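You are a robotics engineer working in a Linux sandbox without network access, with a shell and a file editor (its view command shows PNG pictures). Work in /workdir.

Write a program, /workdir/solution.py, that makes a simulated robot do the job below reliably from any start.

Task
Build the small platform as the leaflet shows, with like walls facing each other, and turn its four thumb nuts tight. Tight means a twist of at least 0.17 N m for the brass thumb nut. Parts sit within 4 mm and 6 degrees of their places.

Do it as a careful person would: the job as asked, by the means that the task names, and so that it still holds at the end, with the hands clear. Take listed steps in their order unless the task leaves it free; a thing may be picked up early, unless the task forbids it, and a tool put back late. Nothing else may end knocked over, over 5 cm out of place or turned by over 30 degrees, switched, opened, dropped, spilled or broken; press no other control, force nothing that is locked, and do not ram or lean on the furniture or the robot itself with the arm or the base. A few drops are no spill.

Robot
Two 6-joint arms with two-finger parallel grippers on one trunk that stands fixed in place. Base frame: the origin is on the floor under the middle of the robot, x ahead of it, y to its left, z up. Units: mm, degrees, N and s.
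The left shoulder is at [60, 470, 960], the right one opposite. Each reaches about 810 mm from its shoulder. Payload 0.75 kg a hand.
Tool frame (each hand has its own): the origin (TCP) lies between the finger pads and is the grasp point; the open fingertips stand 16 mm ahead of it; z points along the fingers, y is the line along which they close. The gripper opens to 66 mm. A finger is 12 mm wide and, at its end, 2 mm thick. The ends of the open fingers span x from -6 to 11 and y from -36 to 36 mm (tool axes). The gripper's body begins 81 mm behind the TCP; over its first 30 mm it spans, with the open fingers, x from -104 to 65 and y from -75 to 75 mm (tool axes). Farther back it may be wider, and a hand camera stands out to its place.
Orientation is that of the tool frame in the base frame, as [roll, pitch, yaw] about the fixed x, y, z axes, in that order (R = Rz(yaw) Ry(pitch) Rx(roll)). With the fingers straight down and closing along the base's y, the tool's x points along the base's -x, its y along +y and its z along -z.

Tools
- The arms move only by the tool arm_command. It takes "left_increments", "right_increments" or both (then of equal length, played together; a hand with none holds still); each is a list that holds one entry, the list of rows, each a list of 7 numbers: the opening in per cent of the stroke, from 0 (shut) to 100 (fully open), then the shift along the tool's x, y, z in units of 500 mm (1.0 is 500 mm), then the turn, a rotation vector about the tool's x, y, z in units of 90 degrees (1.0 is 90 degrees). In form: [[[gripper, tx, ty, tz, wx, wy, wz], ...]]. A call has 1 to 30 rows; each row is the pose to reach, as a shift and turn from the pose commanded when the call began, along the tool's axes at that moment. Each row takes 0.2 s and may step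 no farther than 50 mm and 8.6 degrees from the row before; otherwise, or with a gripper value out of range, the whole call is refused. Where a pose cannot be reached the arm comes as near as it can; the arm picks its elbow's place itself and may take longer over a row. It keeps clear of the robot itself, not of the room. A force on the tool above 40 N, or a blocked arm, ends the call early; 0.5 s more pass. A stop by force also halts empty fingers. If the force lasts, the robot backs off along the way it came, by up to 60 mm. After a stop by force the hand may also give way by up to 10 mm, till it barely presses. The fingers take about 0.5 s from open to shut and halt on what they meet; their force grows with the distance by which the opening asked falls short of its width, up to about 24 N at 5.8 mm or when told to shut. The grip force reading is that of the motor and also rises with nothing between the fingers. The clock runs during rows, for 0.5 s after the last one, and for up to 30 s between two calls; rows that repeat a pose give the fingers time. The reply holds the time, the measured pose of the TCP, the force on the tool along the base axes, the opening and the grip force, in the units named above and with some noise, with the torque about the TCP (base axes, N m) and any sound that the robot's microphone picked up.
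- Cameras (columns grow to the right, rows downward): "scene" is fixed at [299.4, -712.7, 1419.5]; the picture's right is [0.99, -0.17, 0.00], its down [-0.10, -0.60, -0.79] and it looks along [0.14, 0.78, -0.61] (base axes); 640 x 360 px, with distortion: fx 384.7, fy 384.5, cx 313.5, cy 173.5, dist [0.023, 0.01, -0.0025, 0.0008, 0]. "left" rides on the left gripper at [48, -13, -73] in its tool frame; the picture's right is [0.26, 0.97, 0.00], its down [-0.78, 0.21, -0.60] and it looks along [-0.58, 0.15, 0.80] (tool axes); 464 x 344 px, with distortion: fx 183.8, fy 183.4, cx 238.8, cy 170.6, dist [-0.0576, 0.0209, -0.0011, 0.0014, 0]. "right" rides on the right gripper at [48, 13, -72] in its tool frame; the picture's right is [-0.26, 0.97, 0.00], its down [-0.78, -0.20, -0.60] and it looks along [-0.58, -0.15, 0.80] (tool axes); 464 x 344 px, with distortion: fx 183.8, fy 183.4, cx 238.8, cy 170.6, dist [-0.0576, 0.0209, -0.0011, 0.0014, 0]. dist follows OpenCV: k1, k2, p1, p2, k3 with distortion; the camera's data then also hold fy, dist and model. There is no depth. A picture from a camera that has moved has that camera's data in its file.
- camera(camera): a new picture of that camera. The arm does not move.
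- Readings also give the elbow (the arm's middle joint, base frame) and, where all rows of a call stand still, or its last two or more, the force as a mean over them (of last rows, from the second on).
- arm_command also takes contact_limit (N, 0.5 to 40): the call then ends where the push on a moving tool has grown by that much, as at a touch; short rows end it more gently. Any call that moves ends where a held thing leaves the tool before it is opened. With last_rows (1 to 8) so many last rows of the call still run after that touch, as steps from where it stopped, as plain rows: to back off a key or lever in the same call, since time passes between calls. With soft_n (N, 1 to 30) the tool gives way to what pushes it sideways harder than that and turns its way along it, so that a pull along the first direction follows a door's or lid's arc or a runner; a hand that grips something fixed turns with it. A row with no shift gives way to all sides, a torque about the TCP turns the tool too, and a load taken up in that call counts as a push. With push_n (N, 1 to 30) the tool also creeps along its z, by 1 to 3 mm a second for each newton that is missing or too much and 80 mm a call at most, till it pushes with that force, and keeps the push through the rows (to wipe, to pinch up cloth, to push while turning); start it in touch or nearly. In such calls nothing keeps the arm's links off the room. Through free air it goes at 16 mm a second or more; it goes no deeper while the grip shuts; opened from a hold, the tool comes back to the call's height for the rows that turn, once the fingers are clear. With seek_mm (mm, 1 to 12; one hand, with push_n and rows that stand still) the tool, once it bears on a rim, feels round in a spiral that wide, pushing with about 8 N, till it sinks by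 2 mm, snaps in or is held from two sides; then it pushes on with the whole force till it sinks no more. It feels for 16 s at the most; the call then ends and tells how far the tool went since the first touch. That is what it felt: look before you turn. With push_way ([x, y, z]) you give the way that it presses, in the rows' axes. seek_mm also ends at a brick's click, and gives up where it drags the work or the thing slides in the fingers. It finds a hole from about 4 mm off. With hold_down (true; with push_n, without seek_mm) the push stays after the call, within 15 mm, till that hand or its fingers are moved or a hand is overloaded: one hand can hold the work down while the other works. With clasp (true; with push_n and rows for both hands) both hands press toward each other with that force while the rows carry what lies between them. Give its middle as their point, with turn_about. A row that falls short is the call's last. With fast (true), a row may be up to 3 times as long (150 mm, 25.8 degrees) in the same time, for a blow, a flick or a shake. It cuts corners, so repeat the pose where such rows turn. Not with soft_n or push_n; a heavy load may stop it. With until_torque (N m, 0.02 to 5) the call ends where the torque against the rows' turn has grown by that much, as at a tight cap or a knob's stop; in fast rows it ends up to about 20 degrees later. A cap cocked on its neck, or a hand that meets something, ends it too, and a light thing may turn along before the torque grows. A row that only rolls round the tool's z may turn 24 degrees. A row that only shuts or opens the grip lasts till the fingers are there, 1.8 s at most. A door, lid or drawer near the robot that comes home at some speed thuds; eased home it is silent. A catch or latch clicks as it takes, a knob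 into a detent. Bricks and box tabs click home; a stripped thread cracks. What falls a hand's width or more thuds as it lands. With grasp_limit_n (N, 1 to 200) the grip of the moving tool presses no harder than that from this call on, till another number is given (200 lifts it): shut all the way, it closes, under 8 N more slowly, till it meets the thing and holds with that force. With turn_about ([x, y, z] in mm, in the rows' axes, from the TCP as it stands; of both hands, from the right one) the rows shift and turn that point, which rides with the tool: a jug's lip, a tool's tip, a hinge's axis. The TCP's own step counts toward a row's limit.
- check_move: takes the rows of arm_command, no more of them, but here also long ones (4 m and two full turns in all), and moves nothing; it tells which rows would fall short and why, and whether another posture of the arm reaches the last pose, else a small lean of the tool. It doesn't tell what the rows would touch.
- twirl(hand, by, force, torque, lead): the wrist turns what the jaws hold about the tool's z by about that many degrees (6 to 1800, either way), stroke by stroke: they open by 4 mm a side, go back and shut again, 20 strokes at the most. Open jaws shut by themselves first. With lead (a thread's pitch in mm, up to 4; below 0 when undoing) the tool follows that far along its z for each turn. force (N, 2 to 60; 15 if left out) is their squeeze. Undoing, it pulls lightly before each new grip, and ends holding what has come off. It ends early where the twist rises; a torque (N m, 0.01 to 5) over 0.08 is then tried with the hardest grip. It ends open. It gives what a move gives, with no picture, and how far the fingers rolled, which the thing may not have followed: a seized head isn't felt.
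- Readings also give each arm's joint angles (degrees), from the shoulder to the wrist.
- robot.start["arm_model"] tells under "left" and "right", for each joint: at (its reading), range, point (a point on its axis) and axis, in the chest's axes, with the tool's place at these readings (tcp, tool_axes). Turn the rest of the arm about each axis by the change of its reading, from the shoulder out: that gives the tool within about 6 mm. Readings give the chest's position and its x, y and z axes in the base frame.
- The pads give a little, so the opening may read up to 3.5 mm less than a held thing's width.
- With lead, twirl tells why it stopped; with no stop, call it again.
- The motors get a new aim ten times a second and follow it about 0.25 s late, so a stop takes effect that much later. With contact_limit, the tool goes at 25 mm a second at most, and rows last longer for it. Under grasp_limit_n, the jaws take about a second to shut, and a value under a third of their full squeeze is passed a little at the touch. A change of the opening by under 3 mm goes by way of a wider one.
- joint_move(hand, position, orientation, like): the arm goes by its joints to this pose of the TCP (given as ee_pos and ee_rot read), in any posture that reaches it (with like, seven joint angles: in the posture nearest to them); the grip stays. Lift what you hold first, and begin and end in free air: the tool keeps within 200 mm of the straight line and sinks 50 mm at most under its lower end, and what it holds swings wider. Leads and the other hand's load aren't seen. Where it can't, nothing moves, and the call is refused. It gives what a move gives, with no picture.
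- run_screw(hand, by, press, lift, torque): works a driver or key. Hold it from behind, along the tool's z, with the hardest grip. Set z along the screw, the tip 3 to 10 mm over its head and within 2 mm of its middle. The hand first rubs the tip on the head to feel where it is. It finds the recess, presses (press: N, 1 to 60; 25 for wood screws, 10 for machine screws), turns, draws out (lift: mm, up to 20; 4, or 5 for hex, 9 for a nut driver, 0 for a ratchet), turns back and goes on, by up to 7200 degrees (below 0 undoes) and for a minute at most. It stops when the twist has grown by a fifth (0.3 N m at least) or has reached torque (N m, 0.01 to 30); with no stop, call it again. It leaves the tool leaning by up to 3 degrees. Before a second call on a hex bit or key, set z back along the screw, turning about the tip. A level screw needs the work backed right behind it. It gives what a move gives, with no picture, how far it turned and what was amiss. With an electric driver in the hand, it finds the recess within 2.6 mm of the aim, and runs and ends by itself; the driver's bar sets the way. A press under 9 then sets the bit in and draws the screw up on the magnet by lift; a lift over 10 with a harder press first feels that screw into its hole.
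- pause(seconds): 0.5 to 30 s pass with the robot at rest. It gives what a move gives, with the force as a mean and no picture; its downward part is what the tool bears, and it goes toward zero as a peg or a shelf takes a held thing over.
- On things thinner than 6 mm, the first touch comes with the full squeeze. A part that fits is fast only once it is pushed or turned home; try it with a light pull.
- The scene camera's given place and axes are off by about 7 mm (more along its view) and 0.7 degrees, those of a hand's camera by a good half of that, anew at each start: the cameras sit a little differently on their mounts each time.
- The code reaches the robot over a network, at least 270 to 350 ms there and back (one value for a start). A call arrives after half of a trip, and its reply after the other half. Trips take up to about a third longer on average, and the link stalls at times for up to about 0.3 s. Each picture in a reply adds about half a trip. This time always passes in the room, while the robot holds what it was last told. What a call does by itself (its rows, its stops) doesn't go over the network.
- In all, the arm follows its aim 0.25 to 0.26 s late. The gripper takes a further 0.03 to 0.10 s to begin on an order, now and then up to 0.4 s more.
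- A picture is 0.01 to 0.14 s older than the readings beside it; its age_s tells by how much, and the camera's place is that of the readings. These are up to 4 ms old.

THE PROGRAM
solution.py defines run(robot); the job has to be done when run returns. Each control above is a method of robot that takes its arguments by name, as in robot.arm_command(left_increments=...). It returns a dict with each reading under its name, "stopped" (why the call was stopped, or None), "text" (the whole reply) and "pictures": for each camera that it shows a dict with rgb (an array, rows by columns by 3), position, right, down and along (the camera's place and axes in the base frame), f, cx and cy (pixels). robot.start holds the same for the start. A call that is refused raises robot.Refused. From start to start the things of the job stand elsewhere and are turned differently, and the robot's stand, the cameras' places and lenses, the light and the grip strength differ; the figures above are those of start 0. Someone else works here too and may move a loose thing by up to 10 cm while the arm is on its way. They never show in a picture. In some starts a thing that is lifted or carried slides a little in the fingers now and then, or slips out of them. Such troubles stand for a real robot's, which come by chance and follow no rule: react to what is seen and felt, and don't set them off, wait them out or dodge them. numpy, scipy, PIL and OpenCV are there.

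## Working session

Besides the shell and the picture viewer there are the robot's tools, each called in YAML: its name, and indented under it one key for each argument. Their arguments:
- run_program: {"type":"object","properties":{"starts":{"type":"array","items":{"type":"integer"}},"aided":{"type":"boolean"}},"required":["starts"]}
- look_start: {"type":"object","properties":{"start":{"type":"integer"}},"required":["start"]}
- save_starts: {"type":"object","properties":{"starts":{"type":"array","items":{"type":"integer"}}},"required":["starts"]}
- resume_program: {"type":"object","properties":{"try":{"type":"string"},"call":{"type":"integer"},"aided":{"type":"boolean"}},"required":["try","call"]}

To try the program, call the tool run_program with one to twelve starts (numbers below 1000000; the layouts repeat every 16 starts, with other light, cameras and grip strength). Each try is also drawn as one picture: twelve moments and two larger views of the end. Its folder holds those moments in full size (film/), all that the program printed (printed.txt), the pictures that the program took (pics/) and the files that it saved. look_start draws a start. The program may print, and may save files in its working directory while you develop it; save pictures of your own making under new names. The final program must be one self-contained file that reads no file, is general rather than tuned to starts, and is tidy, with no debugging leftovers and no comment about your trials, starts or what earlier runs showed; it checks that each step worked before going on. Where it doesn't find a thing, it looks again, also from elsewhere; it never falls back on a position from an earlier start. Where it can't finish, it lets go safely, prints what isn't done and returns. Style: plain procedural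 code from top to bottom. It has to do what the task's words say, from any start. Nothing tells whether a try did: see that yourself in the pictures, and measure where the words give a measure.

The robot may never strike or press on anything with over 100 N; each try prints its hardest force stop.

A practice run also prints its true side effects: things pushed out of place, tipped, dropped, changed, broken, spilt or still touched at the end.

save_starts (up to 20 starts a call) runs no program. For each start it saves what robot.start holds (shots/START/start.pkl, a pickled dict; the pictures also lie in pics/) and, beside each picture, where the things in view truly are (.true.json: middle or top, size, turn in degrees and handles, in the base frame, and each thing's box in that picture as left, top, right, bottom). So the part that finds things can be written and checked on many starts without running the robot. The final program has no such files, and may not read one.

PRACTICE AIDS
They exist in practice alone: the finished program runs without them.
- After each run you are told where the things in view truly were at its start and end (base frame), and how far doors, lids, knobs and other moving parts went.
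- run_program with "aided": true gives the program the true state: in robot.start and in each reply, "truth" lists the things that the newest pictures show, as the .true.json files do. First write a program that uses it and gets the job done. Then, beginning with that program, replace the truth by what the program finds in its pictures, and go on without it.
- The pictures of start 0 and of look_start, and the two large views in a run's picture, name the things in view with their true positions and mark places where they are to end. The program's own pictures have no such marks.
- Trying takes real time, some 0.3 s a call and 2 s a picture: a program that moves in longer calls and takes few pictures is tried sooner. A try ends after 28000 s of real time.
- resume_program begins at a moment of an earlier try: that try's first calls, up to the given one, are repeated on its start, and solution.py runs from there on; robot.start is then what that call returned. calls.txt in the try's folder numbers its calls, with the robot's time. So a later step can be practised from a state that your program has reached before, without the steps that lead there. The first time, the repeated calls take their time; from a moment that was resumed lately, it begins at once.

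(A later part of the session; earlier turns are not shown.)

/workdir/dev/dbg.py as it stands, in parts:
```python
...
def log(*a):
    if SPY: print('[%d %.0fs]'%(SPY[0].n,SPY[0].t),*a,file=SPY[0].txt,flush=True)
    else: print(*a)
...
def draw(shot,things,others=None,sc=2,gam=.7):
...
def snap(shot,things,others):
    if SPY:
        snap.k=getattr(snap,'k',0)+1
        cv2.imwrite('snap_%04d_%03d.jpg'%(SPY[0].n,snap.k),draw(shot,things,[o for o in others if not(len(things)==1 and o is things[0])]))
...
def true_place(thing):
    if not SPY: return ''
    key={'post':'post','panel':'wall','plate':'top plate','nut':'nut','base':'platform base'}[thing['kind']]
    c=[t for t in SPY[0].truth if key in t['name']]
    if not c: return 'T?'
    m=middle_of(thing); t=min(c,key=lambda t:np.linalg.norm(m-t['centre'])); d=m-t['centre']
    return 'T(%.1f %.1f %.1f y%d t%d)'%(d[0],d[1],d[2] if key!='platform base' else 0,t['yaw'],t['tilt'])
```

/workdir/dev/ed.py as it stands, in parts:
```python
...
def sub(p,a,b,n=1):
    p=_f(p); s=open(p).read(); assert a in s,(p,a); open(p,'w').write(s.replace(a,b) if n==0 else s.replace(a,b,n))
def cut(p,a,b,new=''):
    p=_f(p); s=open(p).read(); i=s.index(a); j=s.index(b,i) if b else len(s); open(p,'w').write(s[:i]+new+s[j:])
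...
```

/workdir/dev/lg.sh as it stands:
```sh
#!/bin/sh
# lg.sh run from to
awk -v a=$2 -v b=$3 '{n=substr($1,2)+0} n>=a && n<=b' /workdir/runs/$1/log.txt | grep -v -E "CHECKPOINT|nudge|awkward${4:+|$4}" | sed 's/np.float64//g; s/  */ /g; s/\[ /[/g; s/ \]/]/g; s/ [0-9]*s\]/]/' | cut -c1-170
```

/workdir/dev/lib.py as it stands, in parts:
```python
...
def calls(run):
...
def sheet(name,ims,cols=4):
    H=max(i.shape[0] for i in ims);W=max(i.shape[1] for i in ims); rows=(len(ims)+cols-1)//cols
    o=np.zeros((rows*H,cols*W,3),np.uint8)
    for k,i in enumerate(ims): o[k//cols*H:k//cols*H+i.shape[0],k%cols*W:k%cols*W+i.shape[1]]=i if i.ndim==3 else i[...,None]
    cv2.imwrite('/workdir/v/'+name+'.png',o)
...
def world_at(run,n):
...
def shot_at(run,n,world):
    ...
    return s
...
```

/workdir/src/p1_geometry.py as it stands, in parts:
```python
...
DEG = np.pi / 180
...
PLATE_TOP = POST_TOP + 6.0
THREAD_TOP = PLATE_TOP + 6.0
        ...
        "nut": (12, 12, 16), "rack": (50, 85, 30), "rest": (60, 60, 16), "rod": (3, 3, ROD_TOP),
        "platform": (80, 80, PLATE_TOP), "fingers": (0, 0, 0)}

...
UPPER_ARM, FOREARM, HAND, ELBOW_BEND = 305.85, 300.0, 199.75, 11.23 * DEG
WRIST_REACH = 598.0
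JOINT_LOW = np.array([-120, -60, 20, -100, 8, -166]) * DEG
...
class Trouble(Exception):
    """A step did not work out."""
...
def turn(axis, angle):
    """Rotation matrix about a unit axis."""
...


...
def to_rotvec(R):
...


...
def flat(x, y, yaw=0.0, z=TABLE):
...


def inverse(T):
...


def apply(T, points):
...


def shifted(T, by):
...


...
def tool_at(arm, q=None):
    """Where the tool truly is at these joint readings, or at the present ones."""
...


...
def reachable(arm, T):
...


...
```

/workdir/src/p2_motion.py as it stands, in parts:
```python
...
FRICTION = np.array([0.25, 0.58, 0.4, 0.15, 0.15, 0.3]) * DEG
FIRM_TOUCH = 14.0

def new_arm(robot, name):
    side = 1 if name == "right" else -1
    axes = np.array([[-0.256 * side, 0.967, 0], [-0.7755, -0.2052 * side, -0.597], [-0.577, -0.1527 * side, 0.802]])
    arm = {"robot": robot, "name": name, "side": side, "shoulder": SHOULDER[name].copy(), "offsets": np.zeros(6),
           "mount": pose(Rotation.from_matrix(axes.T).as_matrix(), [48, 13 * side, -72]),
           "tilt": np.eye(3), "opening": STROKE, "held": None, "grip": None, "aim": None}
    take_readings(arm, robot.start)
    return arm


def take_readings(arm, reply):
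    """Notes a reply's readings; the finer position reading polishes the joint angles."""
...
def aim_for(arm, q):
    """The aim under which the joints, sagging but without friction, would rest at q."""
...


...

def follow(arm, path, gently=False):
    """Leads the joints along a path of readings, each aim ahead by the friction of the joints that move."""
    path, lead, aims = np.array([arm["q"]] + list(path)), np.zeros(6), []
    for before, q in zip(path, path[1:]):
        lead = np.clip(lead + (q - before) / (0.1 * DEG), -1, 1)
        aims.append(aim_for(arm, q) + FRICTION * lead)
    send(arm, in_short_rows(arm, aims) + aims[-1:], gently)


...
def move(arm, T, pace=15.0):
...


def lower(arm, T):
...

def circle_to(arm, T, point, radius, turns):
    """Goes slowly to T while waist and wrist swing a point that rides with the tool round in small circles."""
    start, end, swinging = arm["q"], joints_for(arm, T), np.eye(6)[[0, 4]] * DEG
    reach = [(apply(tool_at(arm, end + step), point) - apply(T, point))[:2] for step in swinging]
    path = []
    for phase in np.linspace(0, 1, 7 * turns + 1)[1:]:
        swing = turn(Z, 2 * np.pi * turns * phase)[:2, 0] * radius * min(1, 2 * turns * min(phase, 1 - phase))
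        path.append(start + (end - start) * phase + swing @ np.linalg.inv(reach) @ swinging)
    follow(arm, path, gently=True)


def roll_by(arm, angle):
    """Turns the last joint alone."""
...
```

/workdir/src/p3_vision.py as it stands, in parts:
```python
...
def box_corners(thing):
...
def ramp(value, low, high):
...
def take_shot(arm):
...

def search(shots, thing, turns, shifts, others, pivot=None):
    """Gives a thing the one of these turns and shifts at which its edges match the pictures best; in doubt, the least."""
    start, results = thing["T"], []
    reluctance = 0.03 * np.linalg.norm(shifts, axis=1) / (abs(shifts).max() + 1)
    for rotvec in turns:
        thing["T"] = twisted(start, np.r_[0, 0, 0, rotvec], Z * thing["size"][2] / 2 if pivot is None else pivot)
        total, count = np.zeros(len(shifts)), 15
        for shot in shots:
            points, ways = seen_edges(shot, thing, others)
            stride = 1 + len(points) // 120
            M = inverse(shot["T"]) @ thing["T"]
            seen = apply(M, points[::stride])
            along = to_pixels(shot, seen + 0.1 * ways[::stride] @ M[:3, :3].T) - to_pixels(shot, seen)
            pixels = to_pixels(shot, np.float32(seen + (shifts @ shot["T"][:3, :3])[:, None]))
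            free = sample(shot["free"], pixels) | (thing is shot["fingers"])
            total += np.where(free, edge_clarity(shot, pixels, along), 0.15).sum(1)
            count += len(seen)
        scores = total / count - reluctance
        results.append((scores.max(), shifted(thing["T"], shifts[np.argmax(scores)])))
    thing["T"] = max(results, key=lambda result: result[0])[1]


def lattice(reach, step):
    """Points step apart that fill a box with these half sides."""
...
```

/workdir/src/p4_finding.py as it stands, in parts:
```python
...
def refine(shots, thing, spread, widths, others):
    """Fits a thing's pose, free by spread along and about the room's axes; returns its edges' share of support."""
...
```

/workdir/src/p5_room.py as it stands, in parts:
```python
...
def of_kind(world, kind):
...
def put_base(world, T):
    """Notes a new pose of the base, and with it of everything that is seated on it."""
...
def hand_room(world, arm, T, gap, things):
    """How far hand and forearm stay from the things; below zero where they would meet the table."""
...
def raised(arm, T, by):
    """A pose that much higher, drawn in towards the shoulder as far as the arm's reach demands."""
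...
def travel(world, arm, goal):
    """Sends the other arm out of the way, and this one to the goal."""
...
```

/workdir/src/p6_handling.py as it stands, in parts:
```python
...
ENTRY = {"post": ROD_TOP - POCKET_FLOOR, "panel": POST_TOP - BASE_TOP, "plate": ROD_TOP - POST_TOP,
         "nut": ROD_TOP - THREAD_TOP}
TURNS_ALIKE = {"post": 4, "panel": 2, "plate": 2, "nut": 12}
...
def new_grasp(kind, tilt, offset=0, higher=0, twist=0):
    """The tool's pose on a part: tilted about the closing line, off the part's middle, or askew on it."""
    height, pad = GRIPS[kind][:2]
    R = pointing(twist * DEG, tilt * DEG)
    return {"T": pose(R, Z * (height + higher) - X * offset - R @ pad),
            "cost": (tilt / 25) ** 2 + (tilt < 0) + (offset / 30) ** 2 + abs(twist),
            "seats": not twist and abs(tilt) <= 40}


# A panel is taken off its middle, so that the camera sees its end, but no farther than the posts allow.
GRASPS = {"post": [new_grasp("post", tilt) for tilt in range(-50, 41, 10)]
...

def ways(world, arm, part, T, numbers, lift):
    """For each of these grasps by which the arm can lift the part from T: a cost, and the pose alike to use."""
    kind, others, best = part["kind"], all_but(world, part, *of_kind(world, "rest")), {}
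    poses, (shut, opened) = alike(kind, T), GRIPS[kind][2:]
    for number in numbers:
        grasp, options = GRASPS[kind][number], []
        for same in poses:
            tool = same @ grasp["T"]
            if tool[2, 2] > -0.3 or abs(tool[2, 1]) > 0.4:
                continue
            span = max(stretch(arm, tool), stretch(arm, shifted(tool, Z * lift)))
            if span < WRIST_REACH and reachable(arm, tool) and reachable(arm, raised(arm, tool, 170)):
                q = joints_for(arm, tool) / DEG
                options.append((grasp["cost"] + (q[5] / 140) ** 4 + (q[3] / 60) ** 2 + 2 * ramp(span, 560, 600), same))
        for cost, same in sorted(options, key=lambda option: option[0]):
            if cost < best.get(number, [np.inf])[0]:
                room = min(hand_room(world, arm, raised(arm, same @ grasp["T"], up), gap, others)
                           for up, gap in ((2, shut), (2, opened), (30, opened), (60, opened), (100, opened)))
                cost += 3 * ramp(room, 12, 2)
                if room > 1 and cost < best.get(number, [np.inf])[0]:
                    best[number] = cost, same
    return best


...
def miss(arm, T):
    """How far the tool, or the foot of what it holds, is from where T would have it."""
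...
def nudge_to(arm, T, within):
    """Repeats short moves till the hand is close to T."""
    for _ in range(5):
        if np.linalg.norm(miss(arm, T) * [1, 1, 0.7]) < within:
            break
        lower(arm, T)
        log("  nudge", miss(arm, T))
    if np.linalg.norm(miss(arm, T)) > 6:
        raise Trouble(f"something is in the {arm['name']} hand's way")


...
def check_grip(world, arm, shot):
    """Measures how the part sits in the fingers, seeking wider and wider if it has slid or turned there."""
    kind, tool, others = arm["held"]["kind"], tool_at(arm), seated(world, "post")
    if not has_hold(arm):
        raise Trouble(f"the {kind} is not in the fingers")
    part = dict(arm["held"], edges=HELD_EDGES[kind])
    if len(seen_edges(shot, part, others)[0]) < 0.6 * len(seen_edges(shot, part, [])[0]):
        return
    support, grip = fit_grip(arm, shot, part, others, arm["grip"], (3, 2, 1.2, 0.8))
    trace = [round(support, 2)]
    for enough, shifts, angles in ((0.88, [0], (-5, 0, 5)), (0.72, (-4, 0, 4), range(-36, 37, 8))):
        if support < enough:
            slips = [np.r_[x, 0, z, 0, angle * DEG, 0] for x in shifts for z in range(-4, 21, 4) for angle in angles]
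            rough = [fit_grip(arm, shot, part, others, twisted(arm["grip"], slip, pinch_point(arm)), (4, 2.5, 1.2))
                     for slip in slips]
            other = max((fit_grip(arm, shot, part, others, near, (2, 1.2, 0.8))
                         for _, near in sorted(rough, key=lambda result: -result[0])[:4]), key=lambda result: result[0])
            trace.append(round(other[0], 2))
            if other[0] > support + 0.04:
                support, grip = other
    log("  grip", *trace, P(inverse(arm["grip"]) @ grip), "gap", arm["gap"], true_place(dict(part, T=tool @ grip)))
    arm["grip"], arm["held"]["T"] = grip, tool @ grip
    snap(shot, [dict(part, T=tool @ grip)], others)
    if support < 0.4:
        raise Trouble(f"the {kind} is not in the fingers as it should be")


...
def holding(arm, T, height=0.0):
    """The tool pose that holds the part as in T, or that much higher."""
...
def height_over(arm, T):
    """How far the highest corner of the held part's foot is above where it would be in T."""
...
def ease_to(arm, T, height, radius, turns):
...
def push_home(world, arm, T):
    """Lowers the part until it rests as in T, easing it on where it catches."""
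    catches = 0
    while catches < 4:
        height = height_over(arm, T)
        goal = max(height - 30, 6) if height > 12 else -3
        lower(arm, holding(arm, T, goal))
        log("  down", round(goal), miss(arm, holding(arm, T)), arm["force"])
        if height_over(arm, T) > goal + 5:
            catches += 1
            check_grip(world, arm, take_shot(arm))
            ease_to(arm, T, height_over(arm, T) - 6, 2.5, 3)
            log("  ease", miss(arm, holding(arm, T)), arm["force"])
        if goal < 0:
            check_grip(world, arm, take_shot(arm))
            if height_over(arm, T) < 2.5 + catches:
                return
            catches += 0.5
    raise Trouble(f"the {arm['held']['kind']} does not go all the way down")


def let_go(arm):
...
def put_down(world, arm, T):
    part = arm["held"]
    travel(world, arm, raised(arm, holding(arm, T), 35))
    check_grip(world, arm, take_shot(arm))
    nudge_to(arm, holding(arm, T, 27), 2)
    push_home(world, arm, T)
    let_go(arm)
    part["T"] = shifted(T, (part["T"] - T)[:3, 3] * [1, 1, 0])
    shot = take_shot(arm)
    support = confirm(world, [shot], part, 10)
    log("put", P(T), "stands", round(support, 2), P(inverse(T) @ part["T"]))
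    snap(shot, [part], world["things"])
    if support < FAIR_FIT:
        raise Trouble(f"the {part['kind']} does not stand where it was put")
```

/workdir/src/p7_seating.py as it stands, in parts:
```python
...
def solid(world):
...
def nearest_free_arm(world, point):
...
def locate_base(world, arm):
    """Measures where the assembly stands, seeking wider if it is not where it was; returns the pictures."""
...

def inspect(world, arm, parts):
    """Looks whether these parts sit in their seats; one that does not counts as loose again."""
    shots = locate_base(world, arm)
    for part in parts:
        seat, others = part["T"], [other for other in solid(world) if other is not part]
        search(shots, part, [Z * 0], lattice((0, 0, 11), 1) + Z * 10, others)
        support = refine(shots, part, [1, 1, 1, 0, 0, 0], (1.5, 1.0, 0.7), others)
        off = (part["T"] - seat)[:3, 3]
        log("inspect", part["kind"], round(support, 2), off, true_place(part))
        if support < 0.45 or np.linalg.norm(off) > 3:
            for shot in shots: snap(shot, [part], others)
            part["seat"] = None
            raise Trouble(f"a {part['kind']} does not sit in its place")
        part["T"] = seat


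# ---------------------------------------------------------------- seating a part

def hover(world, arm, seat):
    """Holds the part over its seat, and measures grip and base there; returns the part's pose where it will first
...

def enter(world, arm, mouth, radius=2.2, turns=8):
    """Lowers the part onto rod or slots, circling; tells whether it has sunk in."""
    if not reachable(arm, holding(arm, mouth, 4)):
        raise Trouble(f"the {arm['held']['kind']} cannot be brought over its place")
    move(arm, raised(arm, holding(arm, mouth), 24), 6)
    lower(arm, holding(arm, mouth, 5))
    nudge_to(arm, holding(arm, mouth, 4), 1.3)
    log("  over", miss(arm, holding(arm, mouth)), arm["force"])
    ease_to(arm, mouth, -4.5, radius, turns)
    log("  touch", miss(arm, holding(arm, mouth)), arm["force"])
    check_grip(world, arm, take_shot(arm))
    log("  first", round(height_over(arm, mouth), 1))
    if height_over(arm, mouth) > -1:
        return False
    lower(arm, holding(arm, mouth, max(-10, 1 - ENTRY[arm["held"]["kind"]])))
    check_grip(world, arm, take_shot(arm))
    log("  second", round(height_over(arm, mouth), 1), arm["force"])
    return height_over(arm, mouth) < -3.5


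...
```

```bash
cd /workdir; dev/lg.sh 024_start2 236 290
```

```text
[237] locate right 3 0.79 [363.2 52.1 740.] rv[0. 0. -18.7] moved [0.4 -0.3 0.] rv[0. 0. -0.1] T(0.2 -0.9 0.0 y161 t0)
[237] inspect post 0.79 [0.05 -0.3 0.05] T(0.5 -1.8 0.0 y-18 t0)
[237] plan post [(4.6)]
[241] pick post left 20 [622.7 174.4 740.] rv[0. 0. -50.4] 0.83 [0.2 -0.5 0.] rv[0. 0. 0.9] T(0.5 -2.0 0.0 y-140 t0)
[246] shut 24.4 [1.3 0.8 1.31]
[248] grip 0.52 0.58 [-1.1 1.4 1.9] rv[0.1 0.6 -0.2] gap 24.4 T(1.0 -2.4 21.1 y-140 t0)
[251] grip 0.6 0.65 [0.5 0.2 0.2] rv[0.2 -1.4 0.3] gap 24.4 T(0.2 -1.8 21.6 y-109 t1)
[251] base 94 0.82 [-0.2 -0.3 0.] rv[0. 0. 0.]
[258] TROUBLE in seat something is in the left hand's way
[265] locate right 3 0.79 [363.3 52.1 740.] rv[0. 0. -18.7] moved [0.3 0.4 0.] rv[0. 0. -0.] T(0.3 -0.9 0.0 y161 t0)
[269] grip 0.58 0.64 [-5.8 -0.1 -4.9] rv[-0.1 4.7 -0.1] gap 24.4 T(1.8 -2.1 16.8 y-109 t4)
[269] base 93 0.82 [-0.7 -0.1 0.] rv[0. 0. 0.1]
[272] grip 0.63 0.88 [1.2 0.3 -16.4] rv[0.2 -0.9 -0.1] gap 24.4 T(1.4 -2.2 1.0 y-108 t1)
[272] base 52 0.88 [1.3 -1.1 0.] rv[0. 0. -0.1]
[275] grip 0.86 [-0.1 -0. -0.] rv[-0. 0. -0.] gap 24.4 T(0.6 -2.0 -0.2 y-109 t1)
[275] base 47 0.9 [0.6 -0.4 0.] rv[0. 0. -0.1]
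[277] over [-0.71 -0.13 4.95] [0.4 0. 0.3]
[279] touch [-2.03 0.15 -6.71] [1.6 -1.9 0.]
[280] grip 0.88 [2.2 -0.6 0.] rv[-0.3 -1.3 0.1] gap 24.4 T(0.2 -1.8 0.3 y-108 t1)
[280] first -6.3
[282] grip 0.85 [0. -0.1 0.1] rv[-0. -0.1 0.] gap 24.4 T(0.9 -1.8 0.8 y-108 t1)
[282] second -9.1 [-1.5 3.8 -1.3]
[283] down 80 [0.33 0.05 82.17] [0.7 -2. 0.8]
[284] down 52 [0.37 -0.05 53.22] [1.8 -0.9 1.2]
[285] down 23 [0.56 0.13 24.87] [0.9 -0.4 1.]
[286] down 6 [1.15 -0.6 7.99] [1. -1.3 1.2]
[287] down -3 [0.98 -0.46 0.5] [0.2 0.8 3.1]
[288] grip 0.91 [0.3 -0.1 0.2] rv[-0. -0.3 -0.] gap 24.4 T(0.9 -1.7 0.6 y-109 t1)
```

```bash
cd /workdir; cat > dev/g1.py <<'E'
exec(open('/workdir/dev/lib.py').read())
run='024_start0'; w=world_at(run,715); cs=calls(run); arm=w['arms'][0]
for c in cs:
    if 713<=c['n']<=729 and 't' in c['r']:
        take_readings(arm,c['r']); T=tool_at(arm)
        rooms=sorted((round(hand_room(w,arm,T,arm['gap'],[t]),1),t['kind']) for t in w['things'])[:4]
        print(c['n'],c['name'],T[:3,3],'q',arm['q']/DEG,'F',arm['force'],'M',arm['torque'],rooms)
for t in w['things']:
    if t['kind'] in('rod','nut','post','plate','rest','rack'): print(t['kind'],t['seat'] is not None,t['T'][:3,3],'top in tool',apply(inverse(T),apply(t['T'],Z*t['size'][2])))
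print(apply(inverse(T),apply(of_kind(w,'plate')[0]['T'],box_corners(of_kind(w,'plate')[0]))))
s=shot_at(run,715,w); sheet('t',[draw(s,w['things'])],1)
E
python3 dev/g1.py | sed 's/np.float64//g'
```

```text
713 arm_command [388.87 279.91 830.13] q [-35.    14.41 120.19  14.4   34.69 -42.9 ] F [ 0.9 -0.2  2. ] M [ 0.03  0.03 -0.05] [((16.0), 'nut'), ((18.8), 'plate'), ((22.3), 'post'), ((29.6), 'rod')]
714 joint_move [388.24 280.46 829.75] q [-34.97  14.44 120.2   14.31  34.89 -43.  ] F [ 0.3  0.5 -1.3] M [-0.03 -0.03  0.  ] [((16.3), 'nut'), ((19.2), 'plate'), ((22.7), 'post'), ((29.9), 'rod')]
716 arm_command [388.51 279.85 805.28] q [-34.99  18.04 120.99  15.6   30.48 -44.2 ] F [ 0.5 -0.1  2. ] M [ 0.02  0.02 -0.01] [((11.1), 'plate'), ((15.0), 'nut'), ((15.9), 'post'), ((22.5), 'panel')]
717 arm_command [392.14 277.63 780.13] q [-34.96  22.09 121.49  18.19  24.79 -47.1 ] F [-1.5 -0.6  2.6] M [-0.31 -0.14 -0.15] [((4.4), 'plate'), ((7.8), 'nut'), ((11.4), 'post'), ((16.6), 'panel')]
718 joint_move [391.99 277.87 780.34] q [-34.94  22.09 121.38  18.01  25.1  -47.  ] F [-2.   1.6  2.1] M [-0.32 -0.12 -0.08] [((4.4), 'plate'), ((8.0), 'nut'), ((11.4), 'post'), ((16.6), 'panel')]
719 arm_command [391.97 277.25 780.17] q [-34.86  22.21 121.11  17.11  25.41 -46.  ] F [-0.4  0.7  3.1] M [-0.34 -0.07 -0.07] [((3.9), 'plate'), ((7.6), 'nut'), ((11.0), 'post'), ((16.0), 'panel')]
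720 joint_move [391.64 277.31 780.28] q [-34.85  22.19 121.07  16.91  25.59 -46.  ] F [-1.4 -0.2 -0.5] M [-0.13 -0.08 -0.03] [((3.9), 'plate'), ((7.6), 'nut'), ((11.0), 'post'), ((16.1), 'panel')]
721 arm_command [393.8  276.34 780.02] q [-34.86  22.25 121.26  17.81  24.49 -46.7 ] F [-2.9  1.3  3.2] M [-0.52 -0.21 -0.21] [((3.2), 'plate'), ((7.4), 'nut'), ((9.7), 'post'), ((15.3), 'nut')]
722 joint_move [393.37 276.49 780.14] q [-34.86  22.23 121.22  17.61  24.71 -46.7 ] F [-3.3  1.8  2.2] M [-0.31 -0.11 -0.12] [((3.3), 'plate'), ((7.4), 'nut'), ((9.9), 'post'), ((15.3), 'nut')]
723 arm_command [394.8  275.35 780.  ] q [-34.89  22.27 121.35  18.1   23.88 -47.1 ] F [-2.7  2.4  3.3] M [-0.49 -0.18 -0.19] [((2.8), 'plate'), ((7.0), 'nut'), ((8.9), 'post'), ((14.6), 'nut')]
724 joint_move [394.37 275.5  780.1 ] q [-34.89  22.25 121.31  17.9   24.11 -47.1 ] F [-2.6  1.3  1.2] M [-0.25 -0.12 -0.04] [((2.8), 'plate'), ((7.1), 'nut'), ((9.1), 'post'), ((14.7), 'nut')]
725 arm_command [396.02 274.45 779.67] q [-34.85  22.33 121.45  18.31  23.15 -47.2 ] F [-2.1  1.5  3.1] M [-0.65 -0.29 -0.33] [((2.3), 'plate'), ((6.5), 'nut'), ((8.1), 'post'), ((14.0), 'nut')]
726 joint_move [395.39 274.3  779.61] q [-34.86  22.33 121.42  17.91  23.31 -47.1 ] F [-1.4  1.7  2.6] M [-0.34 -0.05 -0.04] [((2.3), 'plate'), ((6.2), 'nut'), ((8.3), 'post'), ((14.1), 'nut')]
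727 arm_command [396.34 273.98 779.58] q [-34.87  22.38 121.42  18.31  23.02 -47.3 ] F [-1.9  2.3  3.8] M [-0.62 -0.25 -0.31] [((1.9), 'plate'), ((6.3), 'nut'), ((7.7), 'post'), ((13.7), 'nut')]
728 joint_move [395.81 274.12 779.59] q [-34.86  22.36 121.4   18.01  23.21 -47.3 ] F [-2.8  0.7  3. ] M [-0.4  -0.15 -0.17] [((2.0), 'plate'), ((6.2), 'nut'), ((7.9), 'post'), ((13.8), 'nut')]
729 arm_command [395.8  274.12 779.88] q [-34.87  22.32 121.38  18.01  23.31 -47.3 ] F [-0.9  1.1  1. ] M [-0.16 -0.11 -0.07] [((2.1), 'plate'), ((6.4), 'nut'), ((7.9), 'post'), ((13.7), 'nut')]
rod True [435.45 225.38 740.  ] top in tool [-59.71 -51.3  -75.45]
rod True [329.98 141.12 740.  ] top in tool [  42.99 -135.91  -98.2 ]
rod True [414.24  35.65 740.  ] top in tool [ -38.4  -241.02  -74.73]
rod True [519.71 119.91 740.  ] top in tool [-141.11 -156.41  -51.98]
plate True [424.85 130.51 850.  ] top in tool [ -45.94 -145.76  -62.48]
rack False [531.67 382.43 740.  ] top in tool [-129.93  109.07   38.89]
post True [329.98 141.12 750.  ] top in tool [  47.56 -135.33  -79.76]
post True [435.45 225.38 750.  ] top in tool [-55.15 -50.71 -57.02]
post True [414.24  35.65 750.  ] top in tool [ -33.84 -240.44  -56.29]
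post True [519.71 119.91 750.  ] top in tool [-136.55 -155.83  -33.54]
nut False [ 554.78 -143.31  740.  ] top in tool [-147.02 -415.9    74.15]
nut True [414.24  35.65 862.  ] top in tool [ -40.57 -241.3   -83.46]
nut False [388.8  280.02 740.  ] top in tool [12.51  6.6  21.31]
nut True [435.45 225.38 862.  ] top in tool [-61.87 -51.57 -84.18]
rest False [ 568.11 -275.03  740.  ] top in tool [-159.46 -547.51   81.4 ]
[[ -57.12  -33.15  -57.08]
 [  64.6  -133.43  -84.04]
 [ -31.87 -258.01  -56.22]
 [-153.59 -157.72  -29.27]
 [ -58.56  -33.33  -62.9 ]
 [  63.16 -133.61  -89.86]
 [ -33.31 -258.19  -62.05]
 [-155.03 -157.91  -35.09]]
```

```bash
cd /workdir; cat dev/ed.py; grep -h -E "calibrated|\] panels" runs/024_*/log.txt runs/023_*/log.txt | sed 's/np.float64//g' | awk '{$1="";$2="";print}' | cut -c1-90 | paste - - - | sed -E 's/([0-9]\.[0-9][0-9])[0-9]+/\1/g' | head -24; grep -h "\] inspect" runs/024_*/log.txt | awk '{print $4, $5}' | sort | awk '{a[$1]=a[$1]" "$2} END{for(k in a) print k, a[k]}'; cat dev/c1.py; cp -r src src_ctx5
```

```text
import os; os.chdir('/workdir')
def sub(p,a,b,n=1):
    p=_f(p); s=open(p).read(); assert a in s,(p,a); open(p,'w').write(s.replace(a,b) if n==0 else s.replace(a,b,n))
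def cut(p,a,b,new=''):
    p=_f(p); s=open(p).read(); i=s.index(a); j=s.index(b,i) if b else len(s); open(p,'w').write(s[:i]+new+s[j:])
def _f(p):
    import glob
    return glob.glob('src/p%s_*.py'%p)[0] if isinstance(p,int) else p
  calibrated 0.84	  panels [(23.16), (24.0), (74.0), (85.0)]	  calibrated 0.80
  calibrated 0.87	  panels [(22.33), (27.33), (81.66), (87.0)]	  calibrated 0.84
  calibrated 0.84	  panels [(24.33), (31.66), (78.66), (80.83	  calibrated 0.78
  calibrated 0.85	  panels [(28.66), (30.66), (96.33), (99.0)]	  calibrated 0.81
  calibrated 0.82	  panels [(15.5), (23.66), (60.33), (61.0)]	  calibrated 0.78
  calibrated 0.86	  panels [(16.0), (16.66), (64.33), (72.5)]	  calibrated 0.82
  calibrated 0.83	  panels [(19.16), (24.33), (81.0), (81.5)]	  calibrated 0.79
  calibrated 0.83	  panels [(12.33), (19.5), (70.66), (73.66)]	  calibrated 0.77
  calibrated 0.85	  panels [(19.66), (21.33), (75.16), (80.0)]	  calibrated 0.81
  calibrated 0.82	  panels [(20.0), (30.0), (71.66), (74.66)]	  calibrated 0.79
  calibrated 0.81	  panels [(18.33), (19.16), (65.0), (65.66)]	  calibrated 0.78
  calibrated 0.83	  panels [(26.66), (29.0), (76.66), (79.0)]	  calibrated 0.77
  calibrated 0.84	  panels [(10.0), (16.33), (65.5), (70.66)]	  calibrated 0.80
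  calibrated 0.80	  panels [(14.66), (18.0), (55.0), (63.66)]	  calibrated 0.76
  calibrated 0.84	  panels [(21.0), (25.33), (88.66), (95.5)]	  calibrated 0.80
  calibrated 0.86	  panels [(14.0), (22.33), (72.16), (79.0)]	  calibrated 0.81
  calibrated 0.81	  panels [(19.66), (26.16), (63.33), (64.33	  calibrated 0.72
  calibrated 0.85	  panels [(13.0), (25.66), (56.16), (61.16)]	  calibrated 0.81
  calibrated 0.85	  panels [(16.16), (20.33), (42.66), (45.0)]	  calibrated 0.81
  calibrated 0.84	  panels [(18.83), (30.16), (65.66), (68.5)]	  calibrated 0.79
nut  0.23 0.25 0.36 0.39 0.54 0.73 0.73 0.76 0.77 0.77 0.78 0.79 0.79 0.79 0.8 0.8 0.8 0.81 0.82 0.82 0.82 0.83 0.83 0.83 0.83 0.84 0.84 0.85 0.85 0.85 0.85 0.85 0.86 0.86 0.87 0.88 0.88 0.9 0.92 0.94
plate  0.88 0.88 0.89 0.89 0.89 0.93
panel  0.58 0.62 0.68 0.68 0.68 0.68 0.69 0.69 0.71 0.73 0.73 0.74 0.74 0.74 0.75 0.75 0.76 0.76 0.78 0.78 0.8 0.81 0.83 0.84 0.85 0.85 0.85 0.86 0.89
post  0.65 0.72 0.75 0.76 0.77 0.78 0.79 0.79 0.79 0.79 0.8 0.8 0.8 0.8 0.8 0.81 0.81 0.81 0.81 0.82 0.83 0.83 0.83 0.83 0.83 0.83 0.83 0.84 0.85 0.85 0.86 0.86
# kinematic dry run of the planner on the true layouts
exec(open('/workdir/dev/lib.py').read())
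def true_world(st):
    truth={}
    for f in glob.glob(f'/workdir/shots/{st}/**/*.true.json',recursive=True):
        d=json.load(open(f)); d=d['things'] if isinstance(d,dict) else d
        for t in d: truth[t['name'],tuple(t['centre'])]=t
    rb=Fake(); rb.start=pickle.load(open(f'/workdir/shots/{st}/start.pkl','rb'))
    w={'arms':[new_arm(rb,n) for n in('left','right')],'things':[],'far edge':np.full(GRID.shape[1],900.)}
    for t in truth.values():
        n=t['name']; x,y,z=t['centre']; a=t['yaw']*DEG
        if 'base' in n: w['base']=new_thing('base',flat(x,y,a)); w['things']+=[w['base']]+[new_thing("rod",None,seat=pose(np.eye(3),c*ROD_AT)) for c in CORNERS]
        elif 'post' in n: w['things'].append(new_thing('post',flat(x,y,a)))
        elif 'nut' in n: w['things'].append(new_thing('nut',flat(x,y,0)))
        elif 'wall' in n: w['things'].append(new_thing('panel',flat(x,y,a,748),colour=n.split()[0]))
        elif 'rack' in n: w['things'].append(new_thing('rack',flat(x,y,a+90*DEG)))
        elif 'top plate' in n: w['things']+=[new_thing('plate',flat(x,y,a+90*DEG,756)),new_thing('rest',flat(x,y,a+90*DEG))]
    put_base(w,w['base']['T'])
    for a in w['arms']: a['shoulder']+=float(os.environ.get('BACK',0))*np.array([-.8,-.6*a['side'],0])
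    w['near edge']=np.full(GRID.shape[1],min(340,min(t['T'][0,3] for t in w['things'])-45))
    return w
def dry(w,verbose=False):
    g=globals(); out=[]
    g['log']=(lambda *a:print('    ',*a)) if verbose else (lambda *a:None)
    def pick(world,arm,part,T,n): arm['part']=part; arm['n']=n; arm['from']=T
    def tl(arm): return round(lean_of(GRASPS[arm['part']['kind']][arm['n']]['T'])/DEG)
    def put_down(world,arm,T): out.append('shift %s%s%d(%d,%d>%d,%d)'%(arm['part']['kind'][0],arm['name'][0].upper(),tl(arm),*arm['from'][:2,3],*T[:2,3])); arm['part']['T']=T
    def seat_part(world,arm,seat): out.append('%s%s%d'%(arm['part']['kind'][:2],arm['name'][0].upper(),tl(arm))); arm['part']['seat']=seat; put_base(world,world['base']['T'])
    def pull(world,way,goal): out.append('PULL%s>(%d,%d,%d)'%([int(np.linalg.norm(d)) for d in np.diff(way,axis=0)],*goal[:2,3],wrap(yaw_of(goal),90*DEG)/DEG)); put_base(world,goal)
    def tighten(world,nut):
        arm=nearest_free_arm(world,nut['T'][:3,3]); out.append('t%d'%round(lean_of(hand_on(arm,middle_of(nut),[1,0,12]))/DEG)); nut['twist']=.25
    g.update(pick=pick,put_down=put_down,seat_part=seat_part,pull=pull,tighten=tighten)
    try:
        for _ in range(60):
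            if not advance(w): break
        else: out.append('LOOP')
    except Trouble as e: out.append('TROUBLE %s'%e)
    return ' '.join(out)
if __name__=='__main__':
    for st in sys.argv[1:]:
        t=time.time(); print(st,dry(true_world(st),len(sys.argv)==2),'%.0fs'%(time.time()-t),flush=True)
```

```bash
cd /workdir
cat > dev/edit1.py <<'E'
exec(open('dev/ed.py').read())
sub(1,'WRIST_REACH = 598.0','WRIST_REACH = 601.0')
sub(1,'"platform": (80, 80, PLATE_TOP)','"platform": (88, 88, THREAD_TOP + 16)')
# motion
sub(2,'"grip": None, "aim": None}','"grip": None, "aim": None, "barred": []}')
sub(2,'def follow(arm, path, gently=False):','def follow(arm, path, gently=False, friction=FRICTION):')
sub(2,'aim_for(arm, q) + FRICTION * lead','aim_for(arm, q) + friction * lead')
sub(2,'''    follow(arm, path, gently=True)


def roll_by''','''    follow(arm, path, gently=True, friction=SHAKEN_FRICTION)


def roll_by''')
sub(2,'''FIRM_TOUCH = 14.0''','''SHAKEN_FRICTION = FRICTION * [1, 0.6, 0.5, 1, 1, 1]
FIRM_TOUCH = 14.0''')
# vision
sub(3,'def search(shots, thing, turns, shifts, others, pivot=None):','def search(shots, thing, turns, shifts, others):')
sub(3,' if pivot is None else pivot)',')')
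# handling
sub(6,'''(offset / 30) ** 2 + abs(twist),''','''(offset / 30) ** 2 + (higher / 8) ** 2 + abs(twist),''')
cut(6,'# A panel is taken off its middle','def ways(','''# A panel is taken off its middle, so that the camera sees its end, but no farther than the posts allow. Grasps
# tilted by over 40 degrees serve to fetch a part from afar, or to stand it up again.
GRASPS = {"post": [new_grasp("post", tilt) for tilt in range(-50, 41, 10)]
          + [new_grasp("post", tilt, 0, 10, twist) for tilt in (50, 60, 70) for twist in range(-21, 22, 7)]
          + [new_grasp("post", 90, 0, -20)],
          "panel": [new_grasp("panel", *way) for way in ((0, 28), (10, 16), (20, 24), (30, 22, 3), (40, 18, 8))],
          "plate": [new_grasp("plate", tilt, 0, higher) for tilt in range(0, 41, 10) for higher in (0, 6.5)],
          "nut": [new_grasp("nut", tilt) for tilt in (-135, -45, -25, 0, 12, 24, 36, 45, 55, 65, 90, 115, 135, 155)]}


def alike(kind, T):
    """All poses in which a part fills the same room as in T."""
    flips = [np.eye(4)] if kind == "nut" else [np.eye(4), upside_down(kind)]
    return [T @ flip @ flat(0, 0, 2 * np.pi * k / TURNS_ALIKE[kind], 0)
            for flip in flips for k in range(TURNS_ALIKE[kind])]


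def toppled(part):
    return all(T[2, 2] < 0.9 for T in alike(part["kind"], part["T"]))


''')
sub(6,'''                options.append((grasp["cost"] + (q[5] / 140) ** 4 + (q[3] / 60) ** 2 + 2 * ramp(span, 560, 600), same))
''','''                strain = (q[5] / 140) ** 4 + (q[3] / 60) ** 2 + 2 * ramp(span, 560, 600)
                rebuffs = sum(np.linalg.norm(apply(tool - barred, [0, 70, -80])) < 25 for barred in arm["barred"])
                options.append((grasp["cost"] + strain + 8 * rebuffs, same))
''')
sub(6,'''> 6:
        raise Trouble(f"something''','''> 6:
        arm["barred"].append(T)
        raise Trouble(f"something''')
sub(6,'''            slips = [np.r_[x, 0, z, 0, angle * DEG, 0] for x in shifts for z in range(-4, 21, 4) for angle in angles]
''','''            slips = [np.r_[X * aside - tool[2, :3] * down, Y * angle * DEG]
                     for aside in shifts for down in range(-4, 29, 4) for angle in angles]
''')
sub(6,'''            if height_over(arm, T) < 2.5 + catches:
''','''            if height_over(arm, T) < 2.5 + catches * (5 if arm["held"]["kind"] == "panel" else 1):
''')
sub(6,'''    """Lowers the part until it rests as in T, easing it on where it catches."""
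''','''    """Lowers the part until it rests as in T, easing it on where it catches. Where the posts hold the hand up, a panel
    may be left to glide the last bit."""
''')
sub(6,'''    travel(world, arm, raised(arm, holding(arm, T), 35))
    check_grip(world, arm, take_shot(arm))
    nudge_to(arm, holding(arm, T, 27), 2)
''','''    travel(world, arm, raised(arm, holding(arm, T), 50))
    check_grip(world, arm, take_shot(arm))
    nudge_to(arm, holding(arm, T, 27), 2)
    if part["kind"] == "panel":
        ease_to(arm, T, 15, 2.5, 8)
''')
# seating
cut(7,'def inspect(','# ---------------------------------------------------------------- seating','''def sits_in(world, shots, part, seat):
    """Whether the pictures show the part in this seat. If not, it counts as loose, where it fits best over the seat."""
    place = part["T"] = world["base"]["T"] @ seat
    others = [other for other in solid(world) if other is not part]
    search(shots, part, [Z * 0], lattice((0, 0, 11), 1) + Z * 10, others)
    support = refine(shots, part, [1, 1, 1, 0, 0, 0], (1.5, 1.0, 0.7), others)
    log("inspect", part["kind"], round(support, 2), (part["T"] - place)[:3, 3], true_place(part))
    if support < 0.45 or np.linalg.norm((part["T"] - place)[:3, 3]) > 3:
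        for shot in shots: snap(shot, [part], others)
        part["seat"] = None
        return False
    part["T"], part["seat"] = place, seat
    return True


def inspect(world, arm, part):
    if not sits_in(world, locate_base(world, arm), part, part["seat"]):
        raise Trouble(f"a {part['kind']} does not sit in its place")


''')
cut(7,'def enter(','','''def enter(world, arm, mouth):
    """Lowers the part onto rod or slots, circling; tells whether it has sunk in."""
    kind = arm["held"]["kind"]
    if not reachable(arm, holding(arm, mouth, 4)):
        raise Trouble(f"the {kind} cannot be brought over its place")
    move(arm, raised(arm, holding(arm, mouth), 24), 6)
    lower(arm, holding(arm, mouth, 5))
    nudge_to(arm, holding(arm, mouth, 4), 1.3)
    log("  over", miss(arm, holding(arm, mouth)), arm["force"])
    ease_to(arm, mouth, -6, 2.2, 8)
    log("  touch", miss(arm, holding(arm, mouth)), arm["force"])
    check_grip(world, arm, take_shot(arm))
    log("  first", round(height_over(arm, mouth), 1))
    if height_over(arm, mouth) > -3:
        return False
    depth = min(ENTRY[kind], 12)
    lower(arm, holding(arm, mouth, -depth - 1))
    check_grip(world, arm, take_shot(arm))
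    log("  second", round(height_over(arm, mouth), 1), arm["force"])
    return height_over(arm, mouth) < -0.55 * depth


def seat_part(world, arm, seat):
    """Seats the part in the hand. If it does not go in, it is tried a little aside, and the other hand looks where
    the base is."""
    part, first_grip = arm["held"], arm["grip"]
    part["bound for"] = seat
    for attempt in range(9):
        aside = turn(Z, attempt * 135 * DEG) @ X * (1.8 if attempt % 3 == 2 or attempt > 5 else 0)
        if enter(world, arm, shifted(hover(world, arm, seat), aside)):
            break
        if attempt == 8 or np.linalg.norm(to_rotvec(inverse(first_grip) @ arm["grip"])) > 20 * DEG:
            raise Trouble(f"the {part['kind']} does not go in")
        if attempt % 3 == 2:
            hover(world, arm, seat)
            locate_base(world, nearest_free_arm(world, part["T"][:3, 3]))
    push_home(world, arm, world["base"]["T"] @ seat)
    part["seat"] = seat
    let_go(arm)
    put_base(world, world["base"]["T"])
    inspect(world, arm, part)

''')
E
python3 dev/edit1.py; grep -n "park\|travel" src/p5_room.py | head
```

```text
89:def park(world, arm):
105:def travel(world, arm, goal):
109:            park(world, other)
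145:            travel(world, arm, T)
```

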